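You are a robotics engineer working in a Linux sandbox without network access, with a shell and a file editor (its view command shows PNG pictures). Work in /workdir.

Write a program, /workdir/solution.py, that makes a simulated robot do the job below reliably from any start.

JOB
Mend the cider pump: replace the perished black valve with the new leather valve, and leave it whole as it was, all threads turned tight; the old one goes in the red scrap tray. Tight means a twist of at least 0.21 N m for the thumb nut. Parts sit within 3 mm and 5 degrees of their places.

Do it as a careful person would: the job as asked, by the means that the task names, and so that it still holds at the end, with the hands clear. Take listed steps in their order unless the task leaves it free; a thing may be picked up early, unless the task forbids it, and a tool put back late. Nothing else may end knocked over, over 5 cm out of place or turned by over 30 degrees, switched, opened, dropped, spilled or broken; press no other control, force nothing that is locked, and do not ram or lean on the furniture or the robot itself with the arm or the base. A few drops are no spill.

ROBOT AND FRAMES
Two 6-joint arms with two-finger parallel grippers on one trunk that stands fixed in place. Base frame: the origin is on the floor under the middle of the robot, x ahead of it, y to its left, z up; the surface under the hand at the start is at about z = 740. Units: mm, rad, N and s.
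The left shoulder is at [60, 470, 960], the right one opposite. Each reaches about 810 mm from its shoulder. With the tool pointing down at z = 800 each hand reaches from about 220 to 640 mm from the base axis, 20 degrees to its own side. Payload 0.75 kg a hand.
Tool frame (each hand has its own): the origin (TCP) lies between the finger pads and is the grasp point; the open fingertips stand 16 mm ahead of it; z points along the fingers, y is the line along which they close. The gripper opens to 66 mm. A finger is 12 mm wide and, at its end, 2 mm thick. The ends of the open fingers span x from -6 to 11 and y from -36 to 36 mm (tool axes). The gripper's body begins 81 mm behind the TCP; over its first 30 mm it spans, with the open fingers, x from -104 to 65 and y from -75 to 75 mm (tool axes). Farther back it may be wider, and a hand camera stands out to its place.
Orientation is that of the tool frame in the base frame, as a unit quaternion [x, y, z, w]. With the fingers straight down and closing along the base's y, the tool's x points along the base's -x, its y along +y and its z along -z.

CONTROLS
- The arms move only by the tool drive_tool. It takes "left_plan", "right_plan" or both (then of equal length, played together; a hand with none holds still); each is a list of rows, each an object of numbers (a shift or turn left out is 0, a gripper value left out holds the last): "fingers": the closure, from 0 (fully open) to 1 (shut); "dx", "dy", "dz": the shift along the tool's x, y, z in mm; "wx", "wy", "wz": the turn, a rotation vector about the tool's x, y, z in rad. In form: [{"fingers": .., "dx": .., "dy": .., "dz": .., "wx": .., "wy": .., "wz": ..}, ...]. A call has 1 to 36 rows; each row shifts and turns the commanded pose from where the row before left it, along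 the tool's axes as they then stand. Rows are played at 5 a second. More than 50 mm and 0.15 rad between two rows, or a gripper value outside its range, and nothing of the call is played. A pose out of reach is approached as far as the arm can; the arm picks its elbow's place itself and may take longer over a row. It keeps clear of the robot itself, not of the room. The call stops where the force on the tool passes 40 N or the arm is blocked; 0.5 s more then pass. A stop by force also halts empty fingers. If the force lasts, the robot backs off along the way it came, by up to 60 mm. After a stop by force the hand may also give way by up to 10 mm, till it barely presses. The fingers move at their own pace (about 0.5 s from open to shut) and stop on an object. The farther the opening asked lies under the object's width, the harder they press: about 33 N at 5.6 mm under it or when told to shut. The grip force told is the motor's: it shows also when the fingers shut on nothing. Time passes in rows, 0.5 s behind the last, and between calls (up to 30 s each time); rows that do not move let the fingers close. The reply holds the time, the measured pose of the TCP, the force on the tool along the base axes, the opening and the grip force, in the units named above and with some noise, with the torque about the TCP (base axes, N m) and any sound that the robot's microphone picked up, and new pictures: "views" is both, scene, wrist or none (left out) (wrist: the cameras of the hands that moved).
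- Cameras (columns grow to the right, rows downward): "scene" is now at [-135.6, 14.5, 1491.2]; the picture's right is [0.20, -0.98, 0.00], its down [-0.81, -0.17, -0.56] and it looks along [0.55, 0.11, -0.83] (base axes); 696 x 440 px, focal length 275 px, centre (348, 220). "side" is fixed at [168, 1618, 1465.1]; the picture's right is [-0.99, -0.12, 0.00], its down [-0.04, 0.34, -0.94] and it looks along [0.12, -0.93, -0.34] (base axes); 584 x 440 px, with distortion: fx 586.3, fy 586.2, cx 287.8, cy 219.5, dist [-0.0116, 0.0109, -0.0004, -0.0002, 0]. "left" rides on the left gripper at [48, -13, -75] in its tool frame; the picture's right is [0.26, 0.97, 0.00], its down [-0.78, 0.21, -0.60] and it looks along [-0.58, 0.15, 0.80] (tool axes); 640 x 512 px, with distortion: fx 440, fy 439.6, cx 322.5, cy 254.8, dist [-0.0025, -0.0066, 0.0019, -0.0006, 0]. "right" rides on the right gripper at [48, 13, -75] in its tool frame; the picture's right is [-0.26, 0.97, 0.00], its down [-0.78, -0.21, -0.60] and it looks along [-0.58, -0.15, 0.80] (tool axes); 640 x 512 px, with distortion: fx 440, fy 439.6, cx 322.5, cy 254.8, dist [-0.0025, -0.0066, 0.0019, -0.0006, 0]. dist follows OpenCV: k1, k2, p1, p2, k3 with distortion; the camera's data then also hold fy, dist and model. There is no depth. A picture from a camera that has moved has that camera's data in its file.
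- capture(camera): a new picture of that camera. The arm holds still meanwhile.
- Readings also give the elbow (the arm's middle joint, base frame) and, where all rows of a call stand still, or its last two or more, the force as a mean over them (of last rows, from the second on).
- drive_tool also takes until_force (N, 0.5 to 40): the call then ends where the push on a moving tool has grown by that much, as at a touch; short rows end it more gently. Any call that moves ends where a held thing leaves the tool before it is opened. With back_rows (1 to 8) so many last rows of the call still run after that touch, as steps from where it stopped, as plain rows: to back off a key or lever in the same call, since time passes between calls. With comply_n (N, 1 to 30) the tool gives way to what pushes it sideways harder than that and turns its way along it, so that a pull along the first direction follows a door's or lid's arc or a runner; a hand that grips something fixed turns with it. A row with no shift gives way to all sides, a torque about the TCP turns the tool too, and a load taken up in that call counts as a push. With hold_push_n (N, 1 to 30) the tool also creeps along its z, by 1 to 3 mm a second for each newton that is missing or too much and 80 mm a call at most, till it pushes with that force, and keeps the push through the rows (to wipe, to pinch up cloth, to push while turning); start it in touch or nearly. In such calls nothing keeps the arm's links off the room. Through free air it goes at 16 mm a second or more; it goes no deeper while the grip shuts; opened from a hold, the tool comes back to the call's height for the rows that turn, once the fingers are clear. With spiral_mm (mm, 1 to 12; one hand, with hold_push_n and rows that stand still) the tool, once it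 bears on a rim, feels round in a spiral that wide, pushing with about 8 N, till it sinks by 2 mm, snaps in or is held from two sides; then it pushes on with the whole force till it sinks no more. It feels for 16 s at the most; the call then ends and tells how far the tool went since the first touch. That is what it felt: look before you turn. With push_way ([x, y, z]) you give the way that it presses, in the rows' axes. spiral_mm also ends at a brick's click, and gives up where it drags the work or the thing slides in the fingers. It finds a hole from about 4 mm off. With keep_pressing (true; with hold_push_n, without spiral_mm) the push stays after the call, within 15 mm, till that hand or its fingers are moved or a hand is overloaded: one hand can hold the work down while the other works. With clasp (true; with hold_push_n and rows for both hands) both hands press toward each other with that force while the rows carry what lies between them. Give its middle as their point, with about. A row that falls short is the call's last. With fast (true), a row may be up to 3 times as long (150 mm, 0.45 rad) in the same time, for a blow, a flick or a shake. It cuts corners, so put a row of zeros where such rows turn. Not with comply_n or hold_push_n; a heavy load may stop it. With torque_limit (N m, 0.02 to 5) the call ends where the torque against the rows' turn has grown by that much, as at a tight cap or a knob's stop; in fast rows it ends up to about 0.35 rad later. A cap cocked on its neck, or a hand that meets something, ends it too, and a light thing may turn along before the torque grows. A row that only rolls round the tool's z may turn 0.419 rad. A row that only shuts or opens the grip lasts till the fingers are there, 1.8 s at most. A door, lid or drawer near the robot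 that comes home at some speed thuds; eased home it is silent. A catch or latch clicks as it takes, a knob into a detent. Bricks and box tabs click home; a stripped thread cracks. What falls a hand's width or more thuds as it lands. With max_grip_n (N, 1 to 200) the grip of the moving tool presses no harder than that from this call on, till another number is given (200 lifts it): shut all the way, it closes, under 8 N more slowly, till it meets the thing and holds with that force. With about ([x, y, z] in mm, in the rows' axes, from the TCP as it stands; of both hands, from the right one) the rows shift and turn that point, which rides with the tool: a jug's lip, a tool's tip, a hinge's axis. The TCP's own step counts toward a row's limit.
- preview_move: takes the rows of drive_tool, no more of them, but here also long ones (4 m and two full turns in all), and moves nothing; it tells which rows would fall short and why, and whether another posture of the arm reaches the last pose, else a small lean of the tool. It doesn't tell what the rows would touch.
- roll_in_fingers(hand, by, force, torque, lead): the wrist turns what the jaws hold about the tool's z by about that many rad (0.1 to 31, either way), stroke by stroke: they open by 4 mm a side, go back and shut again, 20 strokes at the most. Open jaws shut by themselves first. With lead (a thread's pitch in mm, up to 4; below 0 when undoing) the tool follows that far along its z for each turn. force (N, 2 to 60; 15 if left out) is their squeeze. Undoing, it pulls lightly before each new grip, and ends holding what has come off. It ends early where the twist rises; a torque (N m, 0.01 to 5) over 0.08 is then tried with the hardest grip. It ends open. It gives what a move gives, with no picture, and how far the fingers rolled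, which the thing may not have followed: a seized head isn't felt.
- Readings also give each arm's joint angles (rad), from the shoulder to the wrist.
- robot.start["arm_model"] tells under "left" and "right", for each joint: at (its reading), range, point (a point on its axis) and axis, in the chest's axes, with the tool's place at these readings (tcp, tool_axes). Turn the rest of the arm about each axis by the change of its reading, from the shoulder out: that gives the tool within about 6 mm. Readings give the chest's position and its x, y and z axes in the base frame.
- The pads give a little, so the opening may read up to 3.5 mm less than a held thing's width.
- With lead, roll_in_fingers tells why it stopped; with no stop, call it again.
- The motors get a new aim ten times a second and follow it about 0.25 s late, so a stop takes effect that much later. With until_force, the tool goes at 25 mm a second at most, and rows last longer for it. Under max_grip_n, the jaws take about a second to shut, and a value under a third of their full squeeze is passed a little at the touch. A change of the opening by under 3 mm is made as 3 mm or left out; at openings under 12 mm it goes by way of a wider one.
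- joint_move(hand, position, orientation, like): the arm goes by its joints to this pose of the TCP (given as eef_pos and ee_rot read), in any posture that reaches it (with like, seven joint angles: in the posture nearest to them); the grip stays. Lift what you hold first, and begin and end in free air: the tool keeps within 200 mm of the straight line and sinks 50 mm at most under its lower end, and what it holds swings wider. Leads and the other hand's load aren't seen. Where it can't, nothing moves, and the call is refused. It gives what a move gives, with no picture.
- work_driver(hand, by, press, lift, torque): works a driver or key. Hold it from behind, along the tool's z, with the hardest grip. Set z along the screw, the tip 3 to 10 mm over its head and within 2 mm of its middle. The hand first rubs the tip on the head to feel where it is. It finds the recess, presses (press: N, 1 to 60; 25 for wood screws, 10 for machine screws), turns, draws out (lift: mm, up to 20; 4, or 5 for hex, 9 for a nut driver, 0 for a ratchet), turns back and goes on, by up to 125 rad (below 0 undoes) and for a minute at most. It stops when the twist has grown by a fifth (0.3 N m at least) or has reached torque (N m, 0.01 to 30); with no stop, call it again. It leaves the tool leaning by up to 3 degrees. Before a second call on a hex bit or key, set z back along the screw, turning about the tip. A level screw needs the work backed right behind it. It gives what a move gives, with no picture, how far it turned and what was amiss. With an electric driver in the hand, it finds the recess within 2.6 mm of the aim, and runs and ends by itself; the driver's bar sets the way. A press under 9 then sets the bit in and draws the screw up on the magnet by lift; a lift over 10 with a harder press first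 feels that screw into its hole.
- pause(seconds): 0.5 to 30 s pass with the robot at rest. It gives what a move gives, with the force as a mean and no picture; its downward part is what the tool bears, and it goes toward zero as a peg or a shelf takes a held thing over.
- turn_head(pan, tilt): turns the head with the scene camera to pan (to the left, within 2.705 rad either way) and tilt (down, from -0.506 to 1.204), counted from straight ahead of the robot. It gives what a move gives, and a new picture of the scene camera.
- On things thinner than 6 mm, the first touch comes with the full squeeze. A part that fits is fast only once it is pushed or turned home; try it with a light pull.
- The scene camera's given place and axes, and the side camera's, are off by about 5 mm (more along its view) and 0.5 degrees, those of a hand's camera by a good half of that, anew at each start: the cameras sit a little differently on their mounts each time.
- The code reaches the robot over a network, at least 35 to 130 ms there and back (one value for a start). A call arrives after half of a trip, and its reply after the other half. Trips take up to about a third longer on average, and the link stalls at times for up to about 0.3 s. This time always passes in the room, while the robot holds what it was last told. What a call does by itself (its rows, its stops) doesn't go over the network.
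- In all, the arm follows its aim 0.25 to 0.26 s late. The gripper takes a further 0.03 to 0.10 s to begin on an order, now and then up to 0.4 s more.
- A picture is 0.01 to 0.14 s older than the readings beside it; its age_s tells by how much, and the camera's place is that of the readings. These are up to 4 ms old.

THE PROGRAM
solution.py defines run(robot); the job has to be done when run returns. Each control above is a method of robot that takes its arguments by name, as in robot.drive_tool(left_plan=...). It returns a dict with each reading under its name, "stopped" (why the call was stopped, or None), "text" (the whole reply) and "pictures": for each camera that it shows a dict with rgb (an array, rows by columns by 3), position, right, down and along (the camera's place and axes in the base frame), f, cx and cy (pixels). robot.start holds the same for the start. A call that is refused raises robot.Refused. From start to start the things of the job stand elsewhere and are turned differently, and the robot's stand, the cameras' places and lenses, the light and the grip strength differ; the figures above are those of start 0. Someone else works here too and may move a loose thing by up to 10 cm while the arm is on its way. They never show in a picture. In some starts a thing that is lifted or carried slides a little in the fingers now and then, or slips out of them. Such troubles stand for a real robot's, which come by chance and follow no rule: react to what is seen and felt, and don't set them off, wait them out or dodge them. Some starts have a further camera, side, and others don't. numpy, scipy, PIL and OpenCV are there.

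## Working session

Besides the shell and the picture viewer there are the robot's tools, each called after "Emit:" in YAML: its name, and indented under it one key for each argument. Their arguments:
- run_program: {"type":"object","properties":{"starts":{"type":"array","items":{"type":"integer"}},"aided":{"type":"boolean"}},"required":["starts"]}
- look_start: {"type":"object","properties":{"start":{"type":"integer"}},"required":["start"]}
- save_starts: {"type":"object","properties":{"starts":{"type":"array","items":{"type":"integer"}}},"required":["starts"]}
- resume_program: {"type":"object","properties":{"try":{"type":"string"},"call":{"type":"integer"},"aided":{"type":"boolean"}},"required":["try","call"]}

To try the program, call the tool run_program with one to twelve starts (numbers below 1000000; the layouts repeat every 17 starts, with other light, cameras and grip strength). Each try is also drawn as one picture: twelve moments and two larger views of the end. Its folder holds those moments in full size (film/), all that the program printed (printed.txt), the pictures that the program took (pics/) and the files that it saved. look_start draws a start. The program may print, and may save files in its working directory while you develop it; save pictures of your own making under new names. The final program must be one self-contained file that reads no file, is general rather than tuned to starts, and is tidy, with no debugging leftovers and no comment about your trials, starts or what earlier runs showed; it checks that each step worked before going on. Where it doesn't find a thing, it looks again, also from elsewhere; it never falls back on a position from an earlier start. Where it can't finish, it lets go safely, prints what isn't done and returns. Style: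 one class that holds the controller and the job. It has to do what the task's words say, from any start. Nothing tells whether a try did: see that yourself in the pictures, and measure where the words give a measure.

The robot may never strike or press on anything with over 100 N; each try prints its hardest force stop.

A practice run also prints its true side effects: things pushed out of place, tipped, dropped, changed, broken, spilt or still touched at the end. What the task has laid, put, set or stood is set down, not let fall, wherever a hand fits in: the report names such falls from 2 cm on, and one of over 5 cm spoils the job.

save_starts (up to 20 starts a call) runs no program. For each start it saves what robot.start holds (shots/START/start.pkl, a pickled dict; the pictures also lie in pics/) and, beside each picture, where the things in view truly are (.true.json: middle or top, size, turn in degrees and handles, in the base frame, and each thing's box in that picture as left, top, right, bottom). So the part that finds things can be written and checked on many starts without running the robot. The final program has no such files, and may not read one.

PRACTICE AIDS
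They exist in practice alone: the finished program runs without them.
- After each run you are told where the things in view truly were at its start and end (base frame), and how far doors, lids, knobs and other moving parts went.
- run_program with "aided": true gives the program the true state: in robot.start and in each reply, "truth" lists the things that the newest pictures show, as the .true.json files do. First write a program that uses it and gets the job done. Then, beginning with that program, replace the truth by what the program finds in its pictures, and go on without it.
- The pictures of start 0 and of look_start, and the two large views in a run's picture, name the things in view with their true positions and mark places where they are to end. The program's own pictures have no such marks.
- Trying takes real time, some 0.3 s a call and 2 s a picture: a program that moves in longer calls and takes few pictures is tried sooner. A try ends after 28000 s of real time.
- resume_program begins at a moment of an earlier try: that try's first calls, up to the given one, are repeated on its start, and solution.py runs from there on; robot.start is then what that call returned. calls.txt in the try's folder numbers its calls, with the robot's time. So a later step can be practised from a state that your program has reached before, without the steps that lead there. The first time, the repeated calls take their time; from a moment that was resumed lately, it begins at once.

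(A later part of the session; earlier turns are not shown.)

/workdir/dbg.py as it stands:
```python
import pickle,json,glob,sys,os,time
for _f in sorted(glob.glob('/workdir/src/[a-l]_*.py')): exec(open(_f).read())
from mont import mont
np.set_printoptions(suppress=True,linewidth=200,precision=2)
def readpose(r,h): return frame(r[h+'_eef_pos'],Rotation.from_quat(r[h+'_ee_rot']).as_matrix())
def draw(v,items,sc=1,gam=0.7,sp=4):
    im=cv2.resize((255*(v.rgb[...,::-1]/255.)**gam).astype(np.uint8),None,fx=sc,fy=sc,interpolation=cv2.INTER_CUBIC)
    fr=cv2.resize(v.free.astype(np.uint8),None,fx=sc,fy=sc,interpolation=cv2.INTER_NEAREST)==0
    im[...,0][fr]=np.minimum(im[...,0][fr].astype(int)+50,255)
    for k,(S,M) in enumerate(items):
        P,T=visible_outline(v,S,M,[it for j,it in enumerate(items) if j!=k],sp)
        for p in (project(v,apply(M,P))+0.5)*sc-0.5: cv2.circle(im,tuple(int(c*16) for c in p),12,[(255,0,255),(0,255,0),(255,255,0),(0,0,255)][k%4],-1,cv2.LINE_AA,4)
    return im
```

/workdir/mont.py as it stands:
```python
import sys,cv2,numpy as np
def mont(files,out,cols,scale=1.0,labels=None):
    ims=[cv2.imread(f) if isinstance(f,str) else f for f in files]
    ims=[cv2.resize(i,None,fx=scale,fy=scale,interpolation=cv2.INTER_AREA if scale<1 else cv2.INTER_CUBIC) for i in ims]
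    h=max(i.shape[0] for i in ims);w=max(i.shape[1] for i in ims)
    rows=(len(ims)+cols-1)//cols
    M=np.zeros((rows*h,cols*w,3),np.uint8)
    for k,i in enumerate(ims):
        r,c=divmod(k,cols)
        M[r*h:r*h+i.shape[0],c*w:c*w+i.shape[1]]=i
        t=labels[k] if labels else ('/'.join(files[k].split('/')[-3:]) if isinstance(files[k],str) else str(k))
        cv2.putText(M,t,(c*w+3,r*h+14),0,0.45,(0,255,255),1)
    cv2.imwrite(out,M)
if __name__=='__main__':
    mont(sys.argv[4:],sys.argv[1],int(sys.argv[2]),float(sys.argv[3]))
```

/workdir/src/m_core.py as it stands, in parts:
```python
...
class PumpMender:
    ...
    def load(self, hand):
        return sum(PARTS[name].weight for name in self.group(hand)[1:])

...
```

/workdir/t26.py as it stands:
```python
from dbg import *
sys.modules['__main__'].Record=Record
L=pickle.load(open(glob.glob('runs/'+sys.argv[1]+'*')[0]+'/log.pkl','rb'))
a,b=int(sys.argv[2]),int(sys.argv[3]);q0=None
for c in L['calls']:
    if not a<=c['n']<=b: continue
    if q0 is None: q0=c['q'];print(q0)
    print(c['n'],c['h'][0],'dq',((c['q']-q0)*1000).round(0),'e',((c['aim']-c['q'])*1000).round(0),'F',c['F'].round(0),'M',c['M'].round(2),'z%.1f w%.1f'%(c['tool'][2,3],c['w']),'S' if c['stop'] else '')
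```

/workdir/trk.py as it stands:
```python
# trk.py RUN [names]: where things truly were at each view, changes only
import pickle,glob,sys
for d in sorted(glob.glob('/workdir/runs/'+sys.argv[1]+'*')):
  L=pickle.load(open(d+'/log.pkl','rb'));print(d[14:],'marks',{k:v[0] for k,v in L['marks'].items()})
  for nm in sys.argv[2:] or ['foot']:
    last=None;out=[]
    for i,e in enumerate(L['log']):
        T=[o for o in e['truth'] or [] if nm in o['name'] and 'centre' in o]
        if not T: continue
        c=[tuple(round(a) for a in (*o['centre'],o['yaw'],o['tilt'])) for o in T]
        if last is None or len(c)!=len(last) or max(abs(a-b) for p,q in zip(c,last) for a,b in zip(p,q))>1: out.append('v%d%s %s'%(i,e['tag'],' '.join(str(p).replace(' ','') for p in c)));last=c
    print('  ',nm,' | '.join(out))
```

View /workdir/v/m1.png

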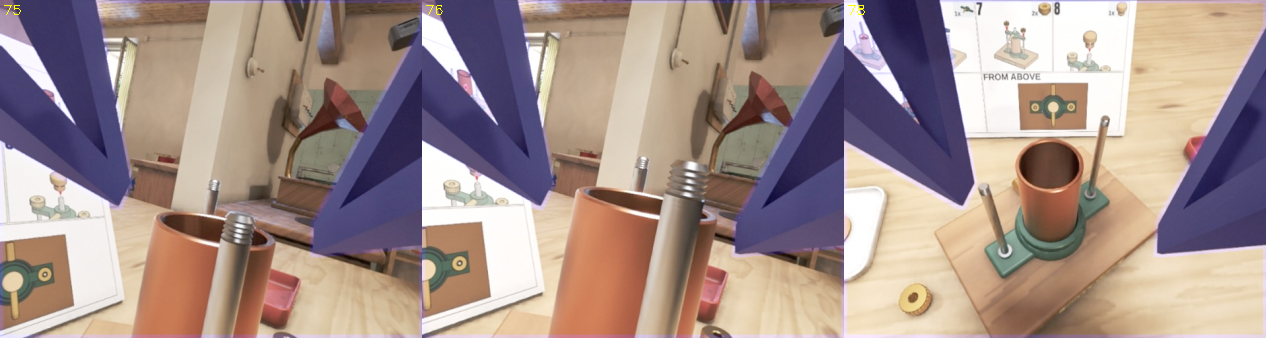

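```bash
cd /workdir; sed -n '/STEP 4 /,/STEP 5/p;/STEP 6/,/RECOVER/p;/STEP 9/,/RECOVER/p' runs/041_start24/dev.txt | cut -c1-160; python3 trk.py 041_start24 "copper barrel" "thumb nut" | cut -c1-900
```

```text
  #264 t428 === STEP 4 barrel
  #264 t428 take barrel left lean 0.90 merit 1.04 to [381. 280. 740.]
  #268 t444 went left [396.6 106.9 909.9] off [-1.5 -0.2 -0.4] 12s
  #269 t444 v29 foot ok q0.85 c0.85 n258 d [-0.8  1.  -0.2] tilt 0.2 
  #269 t444 v29 barrel ok q0.84 c0.84 n202 d [-0.   0.1  0. ] tilt 0.1 err [0.1 1.1 0. ] true [377.0, 72.0, 836.0] yaw -129 tilt 0
  #270 t446 settle x0 [ 0.2  0.8 -0.1] [-0.   0.2  0. ]
  #271 t446 v30 foot ok q0.87 c0.84 n289 d [-0.1 -0.4  0.3] tilt 0.3 
  #271 t446 v30 barrel ok q0.87 c0.84 n230 d [-0.1 -0.  -0. ] tilt 0.2 err [-0.   1.1  0. ] true [377.0, 72.0, 836.0] yaw -129 tilt 0
  #273 t450 settle x1 [-0.9 -0.2 -0.3] [ 0.1 -0.3 -0.3]
  #275 t452 clamp left barrel 55.5 33.0
  #280 t457 slide to 42 x5: 42.3 aside [ 0.6  1.  -0. ] [-0.  -0.2] F [4.9, -3.4, -8.8]
  #281 t457 v31 barrel ok q0.91 c0.91 n85 d [ 0.   1.5 -0.4] tilt 0.9 err [ 0.6  1.4 -0.2] true [376.0, 73.0, 878.0] yaw -129 tilt 1
  #283 t463 went left [381.3 282.5 862.1] off [0.1 1.  0.5] 6s
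  #284 t463 v32 barrel ok q0.99 c0.83 n85 d [-0.1  0.  -0.1] tilt 0.3 err [2.1 1.1 1.4] true [377.0, 288.0, 821.0] yaw -115 tilt 1
  #285 t465 settle x0 [ 0.3  0.5 -0.1] [-0.1  0.1 -0.3]
  #290 t470 slide to -14 x5: 1.1 aside [ 0.7 -0.2 -0.5] [-0.1  2.7] F [-4.5, 4.3, 15.0]
  #294 t473 v33 barrel ok q0.89 c0.76 n220 d [0.1 2.7 1.1] tilt 1.2 err [1.5 1.5 1.1] true [378.0, 286.0, 790.0] yaw -114 tilt 0
Done: lift off the barrel
  #294 t473 === STEP 5 guard
  #325 t526 === STEP 6 old valve
  #325 t526 take old valve right lean 0.75 merit 0.72 to [ 520.3 -155.8  736.9]
  #327 t534 went left [ 300.  380. 1060.] off [1.3 0.5 2. ] 5s
  #328 t540 went right [397.2  28.  841.7] off [ 2.1 -0.2 -0.7] 5s
  #329 t540 v39 foot ok q0.90 c0.59 n593 d [-1.   0.4 -0.7] tilt 0.1 
  #330 t542 settle x0 [-1.5 -0.6 -0.8] [0.1 0.2 0.3]
  #331 t542 v40 foot ok q0.89 c0.57 n578 d [-0.5  0.2  0.2] tilt 0.0 
  #334 t546 settle x2 [-0.4  0.1 -0.8] [-0.6 -0.2  0.3]
  #336 t547 clamp right old valve 24.4 33.0
  #339 t550 slide to 32 x3: 31.8 aside [-0.2 -0.2  0.4] [-0.  -0.3] F [6.0, 6.1, -4.8]
  #340 t550 v41 old valve ok q0.89 c0.84 n216 d [-0.1  0.6 -0.2] tilt 0.2 err [ 0.   0.9 -0.4] true [377.0, 73.0, 823.0] yaw -129 tilt 0
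  #341 t554 went right [ 518.9 -162.9  793.7] off [ 1.2 -3.  -0.3] 4s
  #342 t554 v42 old valve ok q0.93 c0.77 n216 d [-0.   0.  -0.1] tilt 0.3 err [-1.7 -0.4  0.4] true [522.0, -150.0, 777.0] yaw -165 tilt 0
  #343 t556 settle x0 [-0.7  0.5  0.7] [0.2 0.  0.2]
  #347 t560 slide to -14 x4: 7.2 aside [-0.6  0.4  0.3] [-2.4 -1.7] F [-3.4, -1.1, 9.3]
  #351 t563 v43 old valve ok q0.94 c0.59 n212 d [-3.8  0.3  7.3] tilt 0.3 err [-1.5 -1.5  0.2] true [519.0, -144.0, 753.0] yaw -165 tilt 0
  #353 t568 went right [ 420.7 -158.2  913.4] off [-0.1  0.7 -0.4] 4s
  #354 t568 v44 tray ok q0.47 c0.67 n296 d [11.7 -7.  -1. ] tilt 0.4 err [-18.3   1.6  -7.6] true [549.0, -156.0, 752.0] yaw -91 tilt 0
  #355 t568 v45 old valve ok q0.90 c0.33 n111 d [-11.2   6.8   0.7] tilt 0.6 err [-1.1 -1.8 -0. ] true [519.0, -144.0, 753.0] yaw -165 tilt 0
Done: lay the old valve in the scrap tray
  #355 t568 === STEP 7 new valve
  #355 t568 take new valve left lean 0.60 merit 0.93 to [378.3  64.7 782. ]
  #357 t573 went right [ 300. -380. 1060.] off [-1.6  1.1 -0.3] 3s
  #358 t577 went left [481.  392.5 809.9] off [-0.9 -1.3 -0.1] 3s
  #359 t577 v46 new valve BAD q0.31 c0.01 n210 d [6.5 2.8 6.6] tilt 0.2 err [ 1.3 -6.6  7.2] true [500.0, 440.0, 753.0] yaw -90 tilt 0
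  #359 t577 v46 new valve BAD q0.30 c0.00 n165 d [-26.1   2.2 -13.1] tilt 0.1 err [-31.3  -7.3 -12.5] true [500.0, 440.0, 753.0] yaw -90 tilt 0
  #359 t577 RECOVER new valve ['on.py", line 1442, in approach', 'ution.py", line 1147, in sight']
  #458 t718 === STEP 9 barrel
  #458 t718 take barrel left lean 0.90 merit 1.04 to [378.   64.6 786. ]
  #460 t725 went right [ 300. -380. 1060.] off [-1.6  1.3 -1.5] 5s
  #463 t736 went left [386.7 325.5 864.9] off [-0.1  0.1 -0. ] 11s
  #464 t736 v65 barrel BAD q0.45 c0.17 n196 d [ 4.1 -2.6 -3.8] tilt 2.5 err [-262.1   11.3   20.2] true [648.0, 273.0, 767.0] yaw -165 tilt 90
  #464 t736 v65 barrel ok q0.54 c0.15 n206 d [18.6  1.7 10.3] tilt 2.1 err [-249.6   15.4   34.4] true [648.0, 273.0, 767.0] yaw -165 tilt 90
  #465 t739 went left [405.3 327.2 875.3] off [-0.3 -0.   0.2] 2s
  #466 t739 v66 barrel BAD q0.45 c0.16 n210 d [ 8.  -2.7  5.7] tilt 1.3 err [-241.3   15.6   40.1] true [648.0, 273.0, 767.0] yaw -165 tilt 90
  #466 t739 v66 barrel ok q0.51 c0.16 n218 d [7.9 0.1 8.1] tilt 1.9 err [-241.2   15.7   42.4] true [648.0, 273.0, 767.0] yaw -165 tilt 90
  #467 t740 settle x0 [-0.4 -0.   0.5] [ 0.1 -0.1 -0.4]
  #468 t740 v67 barrel ok q0.61 c0.16 n236 d [-2.7  6.2  1.3] tilt 2.9 err [-244.6   21.1   43.7] true [648.0, 273.0, 767.0] yaw -165 tilt 90
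  #470 t743 settle x1 [-0.4  0.1 -0.5] [-0.1 -0.1  0. ]
  #474 t748 clamp left barrel 66.0 0.0
  #474 t748 RECOVER barrel ['ution.py", line 1882, in clamp', 'ution.py", line 1462, in clamp']
041_start24 marks {0: 0, 1: 20, 2: 123, 3: 232, 4: 264, 5: 294, 6: 325, 7: 355, 8: 419, 9: 458}
   copper barrel v0#3 (376,72,836,-129,0) | v13#110 (378,72,836,-129,0) | v31#281 (376,73,878,-129,1) | v32#284 (377,288,821,-115,1) | v33#294 (378,286,790,-114,0) | v34#299 (465,310,790,-114,0) | v50#371 (465,316,793,-114,7) | v51#391 (474,349,795,-117,43) | v52#395 (648,273,767,-165,90)
   thumb nut v0#3 (412,117,905,-129,0) (340,27,905,-129,0) | v10#46 (413,117,907,3,0) (340,27,905,-129,0) | v11#64 (413,117,908,146,0) (340,27,905,-129,0) | v12#86 (413,117,910,-67,0) (340,27,905,-129,0) | v13#110 (418,115,942,69,0) (341,27,905,-129,0) | v14#113 (447,250,781,78,1) (341,27,905,-129,0) | v15#123 (449,249,749,78,0) (341,27,905,-129,0) | v18#152 (449,249,749,78,0) (341,27,907,23,0) | v19#175 (449,249,749,78,0) (341,27,908,-175,0) | v20#201 (449,249,749,78,0) (341,27,910,-10,0) | v21#220 (449,249,749,78,0) (342,31,953,78,4) | v22#222 (449,249,749,78,0) (379,-151,777,56,1) | v23#232 (449,249,749,78,0) (383,-151,749,56,0) | v52#395 (464,179,753,104,90) (383,-151,749,56,0)
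```

```bash
cd /workdir; cat > jumps.py <<'EOF'
# jumps.py RUNPREFIX : things that moved between two sightings while no hand had them
from dbg import *
sys.modules['__main__'].Record=Record
N={'pump plunger':'plunger','cider pump foot':'foot','copper barrel':'barrel','valve guard':'guard','perished black valve':'old valve','new leather valve':'new valve','red scrap tray':'tray','white spares dish':'dish'}
for d in sorted(glob.glob('runs/'+sys.argv[1]+'*')):
    L=pickle.load(open(d+'/log.pkl','rb'));last={};out=[]
    for i,e in enumerate(L['log']):
        for o in e['truth'] or []:
            if 'centre' not in o or o['name'] in('pump head','plunger grip'): continue
            c=np.array(o['centre']);n=N.get(o['name'],o['name'])
            if n=='thumb nut':
                k=[k for k in ('first nut','second nut') if k in e['world']]
                if not k: continue
                n=min(k,key=lambda k:np.linalg.norm(e['world'][k][:2,3]-c[:2]))
            par=e['parents'].get(n,'table')
            if n in last and last[n][1]==par and par in('table','tray') and np.linalg.norm(c-last[n][0])>7 and not any(n in c_['held'] for c_ in L['calls'] if int(last[n][2][1:])<c_['n']<int(e['tag'][1:])):
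                out.append('%s %s..%s %s->%s t%d'%(n,last[n][2],e['tag'],last[n][0].astype(int),c.astype(int),o['tilt']))
            last[n]=(c,par,e['tag'])
    print(d[5:],{k:v[0] for k,v in L['marks'].items()});[print('    ',o) for o in out]
    for l in open(d+'/dev.txt'):
        if 'STOP' in l and 'torque' not in l or 'SOUND' in l: print('   ',l[:110].rstrip())
EOF
python3 jumps.py 04; python3 jumps.py 030
```

```text
040_start0 {0: 0, 1: 20, 2: 166, 3: 338, 4: 369, 5: 403, 6: 434, 7: 470, 8: 507, 9: 686, 10: 736, 11: 787, 12: 820, 13: 855}
     guard #507..#513 [ 283 -120  753]->[331 -91 753] t0
      #865 SOUND heard: thud
041_start18 {0: 0, 1: 20, 2: 115, 3: 606, 4: 641, 5: 661}
      #654 STOP stopped in row 2 (left hand): the held thing left the tool; the commanded pose is now the measured
041_start20 {0: 0, 1: 20, 2: 131, 3: 229, 4: 265, 5: 295, 6: 330, 7: 369, 8: 429, 9: 469, 10: 557}
041_start22 {0: 0, 1: 20, 2: 125, 3: 265, 4: 298, 5: 328, 6: 359, 7: 399, 8: 431, 9: 464, 10: 515, 11: 563, 12: 594, 13: 632, 14: 743}
     foot #761..#775 [374  69 822]->[367  70 822] t0
041_start24 {0: 0, 1: 20, 2: 123, 3: 232, 4: 264, 5: 294, 6: 325, 7: 355, 8: 419, 9: 458}
     barrel #294..#299 [378 286 790]->[465 310 790] t0
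     tray #342..#351 [ 559 -157  752]->[ 549 -156  752] t0
     barrel #371..#391 [465 316 793]->[474 349 795] t43
     barrel #391..#395 [474 349 795]->[648 273 767] t90
     first nut #391..#395 [449 249 749]->[464 179 753] t90
041_start25 {0: 0, 1: 20, 2: 118, 3: 322, 4: 365, 5: 401, 6: 432, 7: 463, 8: 498, 9: 533, 10: 606, 11: 687}
041_start26 {0: 0, 1: 20, 2: 124, 3: 239, 4: 274, 5: 307, 6: 336, 7: 377, 8: 418, 9: 452, 10: 499}
041_start30 {0: 0, 1: 20, 2: 132, 3: 244, 4: 277, 5: 313, 6: 347, 7: 384, 8: 417, 9: 454, 10: 506, 11: 561, 12: 595, 13: 630, 14: 762}
     foot #769..#786 [419 -33 822]->[428 -36 822] t0
      #780 STOP stopped in row 3 (right hand): the held thing left the tool; the commanded pose is now the measure
041_start33 {0: 0, 1: 20, 2: 136, 3: 237, 4: 271, 5: 308, 6: 340, 7: 372, 8: 411, 9: 447, 10: 519, 11: 574, 12: 603, 13: 632, 14: 744}
      #230 STOP stopped in row 10 (right hand): the held thing left the tool; the commanded pose is now the measurTraceback (most recent call last):
  File "/workdir/jumps.py", line 15, in <module>
    par=e['parents'].get(n,'table')
        ~^^^^^^^^^^^
KeyError: 'parents'
```

```bash
cd /workdir; sed -n '/STEP 2 /,/STEP 3/p' runs/041_start33/dev.txt | tail -22 | cut -c1-160; python3 t26.py 041_start33 224 233; python3 trk.py 041_start33 "thumb nut" | cut -c300-1200
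```

```text
  #164 t293 clamp right second nut 26.8 32.9
  #179 t322 v20 foot ok q0.72 c0.69 n518 d [-0.6 -0.4 -0.2] tilt 0.1 
  #183 t328 settle x3 [0.4 0.4 0.2] [0.2 0.2 0. ]
  #185 t330 clamp right second nut 25.4 32.9
  #200 t360 v21 foot ok q0.68 c0.71 n502 d [ 0.2 -0.   0.4] tilt 0.1 
  #202 t365 settle x1 [-0.6  0.3 -0.1] [ 0.3 -0.3  0.1]
  #204 t367 clamp right second nut 26.8 33.1
  #219 t395 v22 foot ok q0.68 c0.67 n493 d [-0.8  0.3  0.1] tilt 0.0 
  #220 t399 settle x0 [ 0.  -0.4  0.3] [ 0.   0.1 -0. ]
  #222 t401 clamp right second nut 25.0 32.8
  #226 t408 pull True 9.7 26.6
  #228 t410 slide to 20 x2: 22.1 aside [ 0.   0.2 -0.1] [-0.8 -0.3] F [-3.3, -6.1, -3.3]
  #229 t410 v23 second nut ok q0.90 c0.78 n88 d [ 0.3  0.2 -0.3] tilt 1.2 err [-0.2 -0.4 -0.5] true [273.0, 29.0, 944.0] yaw 93 tilt 1
  #230 STOP stopped in row 10 (right hand): the held thing left the tool; the commanded pose is now the measured one
  #230 t414 RECOVER foot ['tion.py", line 1900, in follow', 'tion.py", line 1355, in follow']
  #233 t420 went right [ 300. -380. 1060.] off [1.6 1.7 1.7] 3s
  #234 t424 went left [ 134.7  109.7 1090.8] off [ 0.4  3.2 -1.4] 3s
  #235 t424 v24 foot ok q0.81 c0.72 n624 d [315.1  64.2 740.3] tilt 0.5 
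  #236 t432 went left [ 198.1   93.3 1020.7] off [ 1.  -1.  -0.2] 8s
  #237 t432 v25 foot ok q0.83 c0.70 n749 d [-0.5 -0.2  0.7] tilt 0.6 
Done: take off the second nut
  #237 t432 === STEP 3 plunger
[1.15 0.71 0.94 0.02 1.51 0.91]
224 r dq [0. 0. 0. 0. 0. 0.] e [ 0. -5.  3.  6. -4. -3.] F [3. 5. 3.] M [-0.12  0.14  0.01] z924.8 w26.6 
225 r dq [    4.     3.    -6.     2.     0. -1194.] e [-4. -9.  9.  4. -4. -9.] F [1. 6. 4.] M [ 0.02  0.07 -0.03] z924.8 w26.6 
226 r dq [    5.     1.   -35.     1.    15. -1198.] e [ -2. -17.   4.   2.  -5.   3.] F [-1. -4. -4.] M [ 0.12 -0.05 -0.01] z934.5 w26.6 
227 r dq [    5.     3.   -73.    -1.    53. -1200.] e [ -1. -12.  -2.   3.  -1.   2.] F [-2. -5. -3.] M [ 0.18  0.02 -0.01] z945.0 w26.6 
228 r dq [    5.     2.  -110.    -1.    89. -1199.] e [-1. -9.  1.  2. -4. -1.] F [-3. -6. -3.] M [ 0.16  0.   -0.03] z956.6 w26.6 
230 r dq [-407. -255.  945.   12. -697. -880.] e [0. 0. 0. 0. 0. 0.] F [1. 1. 2.] M [-0.13  0.05  0.1 ] z794.9 w0.0 S
231 r dq [-407. -345.  925.   11. -611. -878.] e [ -2. -15. -13.   1.  11.  -2.] F [ 1.  1. -5.] M [ 0.14 -0.11 -0.04] z835.5 w0.0 
232 l dq [ -776. -1059.   973.   -94.    90.  -522.] e [ 3.  1. -0. -4. -3.  1.] F [-3.  1. -1.] M [-0.11 -0.18 -0.02] z1064.1 w65.9 
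233 r dq [ -785. -1025.   951.     4.    80.  -523.] e [ -1.  -7. -13.  -8.   6.   7.] F [ 1.  1. -3.] M [ 0.09 -0.11  0.  ] z1061.7 w0.0 

30,0) | v15#124 (441,211,782,104,0) (272,25,905,-130,0) | v16#136 (442,208,749,104,0) (272,25,905,-130,0) | v19#160 (442,208,749,104,0) (272,25,907,-24,0) | v20#179 (442,208,749,104,0) (271,25,908,92,0) | v21#200 (442,208,749,104,0) (271,25,910,-160,0) | v22#219 (442,208,749,104,0) (270,25,911,-46,0) | v23#229 (442,208,749,104,0) (273,29,944,93,1) | v24#235 (442,208,749,104,0) (345,-186,749,61,0) | v86#588 (442,208,749,104,0) (343,-188,772,62,0) | v87#591 (442,208,749,104,0) (269,25,932,-1,1) | v89#607 (442,208,749,104,0) (270,25,911,-51,0) | v91#616 (442,207,771,104,0) (270,25,911,-51,0) | v92#619 (342,114,933,105,0) (270,25,911,-51,0) | v94#635 (345,114,911,43,0) (270,25,911,-51,0) | v96#656 (344,115,910,-100,0) (271,26,911,-50,0) | v97#675 (344,116,908,103,0) (271,26,911,-50,0) | v98#693 (344,116,906,-44,0) (271,26,911,-50,0) | v99#712 (344,116,904,169,0) (271,26,911,-50,0) | v100#731 
```

```bash
cd /workdir; sed -n '/STEP 10 /,/RECOVER/p' runs/041_start20/dev.txt | cut -c1-160;  sed -n '/STEP 10 /,/RECOVER/p' runs/041_start26/dev.txt | tail -9 | cut -c1-160; sed -n '/STEP 10 /,$p' runs/041_start25/dev.txt | cut -c1-160
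```

```text
  #557 t850 === STEP 10 plunger
  #557 t850 take plunger right lean 1.00 merit 1.03 to [398.4 -71.8 813. ]
  #559 t858 went left [ 300.  380. 1060.] off [-0.9  0.9 -2. ] 5s
  #561 t864 went right [ 278.6 -400.2  905.7] off [1.4 1.2 1.1] 6s
  #562 t864 v83 plunger ok q0.84 c1.00 n81 d [ 0.  -0.  -0.3] tilt 0.1 err [-1.   0.3  0.9] true [291.0, -443.0, 802.0] yaw -143 tilt 0
  #563 t866 settle x0 [-1.1 -0.9 -0.7] [-0.   0.1  0.1]
  #564 t866 v84 plunger ok q0.87 c1.00 n93 d [0.  0.1 0.3] tilt 0.2 err [-1.   0.5  1.2] true [291.0, -443.0, 802.0] yaw -143 tilt 0
  #566 t869 settle x1 [ 0.3 -0.  -0.3] [ 0.3 -0.6  0.4]
  #568 t870 clamp right plunger 34.0 33.1
  #570 t872 slide to 22 x2: 22.3 aside [-0.2 -0.2 -0.3] [1.8 1.5] F [0.2, 0.5, -10.1]
  #571 t872 v85 plunger ok q0.86 c1.00 n93 d [0.  0.1 0.6] tilt 0.3 err [-2.1  1.1  1. ] true [290.0, -445.0, 825.0] yaw -143 tilt 0
  #573 t880 went right [ 395.4  -71.9 1053.1] off [1.2 1.8 3.6] 8s
  #574 t880 v86 plunger ok q0.92 c1.00 n93 d [ 1.3 -0.1 -0.2] tilt 0.5 err [-1.5 -0.9  0.9] true [406.0, -70.0, 978.0] yaw -61 tilt 1
  #575 t886 went left [ 455.5  146.5 1033. ] off [ 0.5 -0.6  0.8] 6s
  #576 t886 v87 foot ok q0.83 c0.69 n539 d [-0.4 -0.3 -1. ] tilt 0.1 
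  #576 t886 v87 plunger ok q0.77 c0.66 n332 d [ 0.2  0.3 -0.6] tilt 0.6 err [ 0.2  0.3 -0. ] true [406.0, -70.0, 978.0] yaw -61 tilt 1
  #577 t890 went left [ 189.   115.3 1070.7] off [ 0.6  2.3 -0.6] 4s
  #578 t890 v88 foot ok q0.80 c0.69 n461 d [ 0.3 -0.  -0. ] tilt 0.1 
  #578 t890 v88 plunger ok q0.81 c0.65 n241 d [-0.2 -0.8 -0.3] tilt 0.6 err [ 0.3 -0.1  0.2] true [406.0, -70.0, 977.0] yaw -61 tilt 1
  #578 t890 gate plunger (68, 60, 52, 'foot')
  #582 t895 slide to 70 x4: 68.6 aside [ 0.4 -1.1 -0.1] [0.4 0.9] F [-2.5, -7.8, -5.8]
  #588 t901 settle x6 [ 0.5 -0.2 -0.6] [ 0.6 -1.3 -0.4]
  #592 t905 slide to 52 x4: 51.1 aside [ 1.3 -1.5 -0.5] [0.1 0.4] F [-3.0, -7.7, -5.6]
  #593 t905 v89 foot ok q0.81 c0.75 n383 d [0.5 0.4 1.8] tilt 0.2 
  #593 t905 v89 head ok q0.82 c0.62 n169 d [-0.1 -0.5 -1.2] tilt 1.4 err [ 0.4 -0.9 -1.2] true [387.0, -81.0, 903.0] yaw -61 tilt 1
  #593 t905 rise 51.5
  #605 t918 slide to -2 x12: 0.2 aside [ 0.6 -0.8 -0.6] [-2.2 -0.4] F [-2.3, -5.6, 1.9]
  #609 t921 v90 foot ok q0.84 c0.69 n524 d [-0.2 -0.9  0.1] tilt 0.3 
  #609 t921 v90 plunger BAD q0.89 c1.00 n16 d [-1.6 -1.7 -0. ] tilt 0.0 err [ 1.6 -2.3  0.5] true [402.0, -72.0, 875.0] yaw -60 tilt 0
  #609 t921 RECOVER foot ['ion.py", line 1519, in release', 'ution.py", line 1147, in sight']
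  #552 t881 settle x3 [ 0.2  0.3 -0. ] [-0.2 -0.4 -0.2]
  #559 t888 slide to 52 x7: 52.5 aside [-1.   0.3 -1.1] [-2.2  1.1] F [-2.5, 7.0, -2.7]
  #560 t888 v82 foot ok q0.83 c0.80 n440 d [ 0.7 -2.3  0.1] tilt 0.2 
  #560 t888 v82 head ok q0.83 c0.61 n180 d [-1.1  0.8  4.4] tilt 0.2 err [ 0.5  0.6 -0.5] true [359.0, 113.0, 909.0] yaw -84 tilt 0
  #560 t888 rise 57.2
  #570 t900 slide to -2 x10: 2.5 aside [-0.1  0.5 -0.3] [-2.3  1.6] F [-3.1, 6.7, 5.4]
  #574 t903 v83 foot ok q0.75 c0.64 n602 d [-1.2 -1.7  1.1] tilt 0.5 
  #574 t903 v83 plunger BAD q0.00 c1.00 n0 d [0. 0. 0.] tilt 0.0 err [ 1.3 -1.6  0.5] true [377.0, 116.0, 875.0] yaw -86 tilt 0
  #574 t903 RECOVER foot ['ion.py", line 1519, in release', 'ution.py", line 1147, in sight']
  #606 t851 === STEP 10 plunger
  #606 t851 take plunger left lean 1.00 merit 1.02 to [415.6  66.  813. ]
  #608 t856 went right [ 300. -380. 1060.] off [-0.2 -0.4  0.4] 4s
  #610 t862 went left [273.6 400.4 905.1] off [ 1.2 -1.1  0.1] 5s
  #611 t862 v79 plunger ok q0.81 c1.00 n85 d [-0.5 -0.   1.7] tilt 0.3 err [-2.9 -0.5  2.2] true [285.0, 436.0, 802.0] yaw 5 tilt 0
  #612 t863 settle x0 [-1.1  1.1  0.1] [0.2 0.2 0. ]
  #613 t863 v80 plunger ok q0.88 c1.00 n93 d [-0.4  0.1  0.2] tilt 0.3 err [-3.3 -0.3  2.4] true [285.0, 436.0, 802.0] yaw 5 tilt 0
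  #615 t866 settle x1 [-0.3 -0.4 -0. ] [ 0.3 -0.1 -0.4]
  #617 t868 clamp left plunger 34.2 32.9
  #620 t871 slide to 22 x3: 21.1 aside [0.1 0.2 0.1] [ 1.1 -1.8] F [1.9, -0.7, -10.4]
  #621 t871 v81 plunger ok q0.78 c1.00 n91 d [-0.3 -0.4  0.2] tilt 0.6 err [-3.  -1.2  1.7] true [283.0, 438.0, 824.0] yaw 5 tilt 0
  #623 t879 went left [ 413.9   66.3 1053.5] off [ 0.  -1.3  1.1] 8s
  #624 t879 v82 plunger ok q0.86 c1.00 n90 d [ 1.3  0.2 -0.4] tilt 0.4 err [ 1.1 -0.4  1.2] true [413.0, 60.0, 975.0] yaw -77 tilt 1
  #625 t884 went right [ 471.4 -144.9 1030.5] off [-0.7  0.2 -0.6] 5s
  #626 t884 v83 foot ok q0.90 c0.68 n381 d [ 0.1  0.2 -1.6] tilt 0.0 
  #626 t884 v83 plunger ok q0.89 c0.55 n274 d [-0.   0.1 -0.1] tilt 0.2 err [0.5 0.  1.6] true [414.0, 61.0, 971.0] yaw -77 tilt 0
  #628 t890 went right [ 175.4  -68.9 1068.5] off [-0.1 -1.2 -1.2] 6s
  #629 t890 v84 foot ok q0.91 c0.82 n477 d [ 1.3  0.9 -0.7] tilt 0.3 
  #629 t890 v84 plunger ok q0.89 c0.66 n267 d [-0.2  0.9 -0.3] tilt 0.5 err [-0.1  0.9  1.2] true [414.0, 61.0, 970.0] yaw -77 tilt 1
  #629 t890 gate plunger (68, 60, 52, 'foot')
  #633 t894 slide to 70 x4: 70.0 aside [-1.2 -0.4 -0.9] [-0.6 -1.8] F [0.4, -0.3, -6.5]
  #639 t900 settle x6 [-0.7  0.1 -0.4] [-1.  -0.5 -0.7]
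  #649 t910 slide to 52 x10: 51.2 aside [-1.2 -0.6 -0.8] [-0.5 -0.3] F [-2.3, 6.9, -2.5]
  #650 t910 v85 foot ok q0.90 c0.84 n434 d [0.7 0.1 0.1] tilt 0.2 
  #650 t910 v85 head ok q0.87 c0.66 n195 d [ 1.2 -0.7 13.2] tilt 1.4 err [1.7 0.6 0.4] true [396.0, 55.0, 915.0] yaw -77 tilt 4
  #650 t910 rise 66.0
  #655 t916 slide to 78 x5: 78.1 aside [ 0.3  0.1 -0.1] [0.5 0.1] F [4.5, -6.9, -6.9]
  #656 t916 v86 foot ok q0.90 c0.83 n462 d [-0.4  0.6 -0.4] tilt 0.1 
  #656 t916 v86 plunger ok q0.88 c0.71 n258 d [ 1.1 -0.3 -0.8] tilt 1.0 err [ 1.3  0.4 -0.2] true [413.0, 61.0, 953.0] yaw -78 tilt 0
  #658 t922 went right [ 460.  -102.8 1003.4] off [-0.4 -0.   3.5] 6s
  #659 t922 v87 foot ok q0.91 c0.72 n387 d [-0.4  0.3  0.3] tilt 0.1 
  #659 t922 v87 plunger ok q0.88 c0.54 n317 d [-0.1 -0.   0.5] tilt 0.8 err [ 0.3 -0.   0.9] true [413.0, 61.0, 954.0] yaw -78 tilt 1
  #660 t923 slide to 70 x1: 69.4 aside [-0.1 -0.  -1. ] [-0.2  0.4] F [-1.2, 4.6, -5.2]
  #666 t929 settle x6 [ 0.4  0.8 -1.1] [-0.4 -0.1 -0.2]
  #671 t934 slide to 52 x5: 52.4 aside [-1. -0.  0.] [-1.6  0.5] F [2.6, -7.1, -1.6]
  #672 t934 v88 foot ok q0.87 c0.74 n356 d [-0.1  0.4 -0.4] tilt 0.2 
  #672 t934 v88 head ok q0.85 c0.63 n210 d [-0.9  0.4  6. ] tilt 1.1 err [0.4 0.4 0.6] true [396.0, 56.0, 909.0] yaw -77 tilt 2
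  #672 t934 rise 59.7
  #683 t945 slide to -2 x11: 0.7 aside [-0.8 -0.1 -0.3] [-2.3 -0.4] F [0.9, -4.0, 2.2]
  #687 t949 v89 foot ok q0.79 c0.62 n527 d [ 0.8 -1.5  0.7] tilt 0.5 
  #687 t949 v89 plunger ok q0.84 c1.00 n41 d [-1.9 -0.4 -0.2] tilt 0.0 err [ 0.4 -0.1  0.3] true [413.0, 61.0, 875.0] yaw -78 tilt 0
Done: put back the plunger with the head
  #687 t949 === STEP 11 second nut
  #687 t949 turning True right span 0.8 lean 0.19
  #687 t949 turning True right span 0.8 lean 0.19
Stopped, as I find no place to pass the second nut across. Not done: start the second nut on its rod; start the first nut on its rod; tighten the first nut; tig
  #690 t986 went right [ 300. -380. 1060.] off [-1.3  0.4 -0.1] 5s
  #691 t990 went left [ 300.  380. 1060.] off [ 0.6  0.1 -0.5] 3s
```

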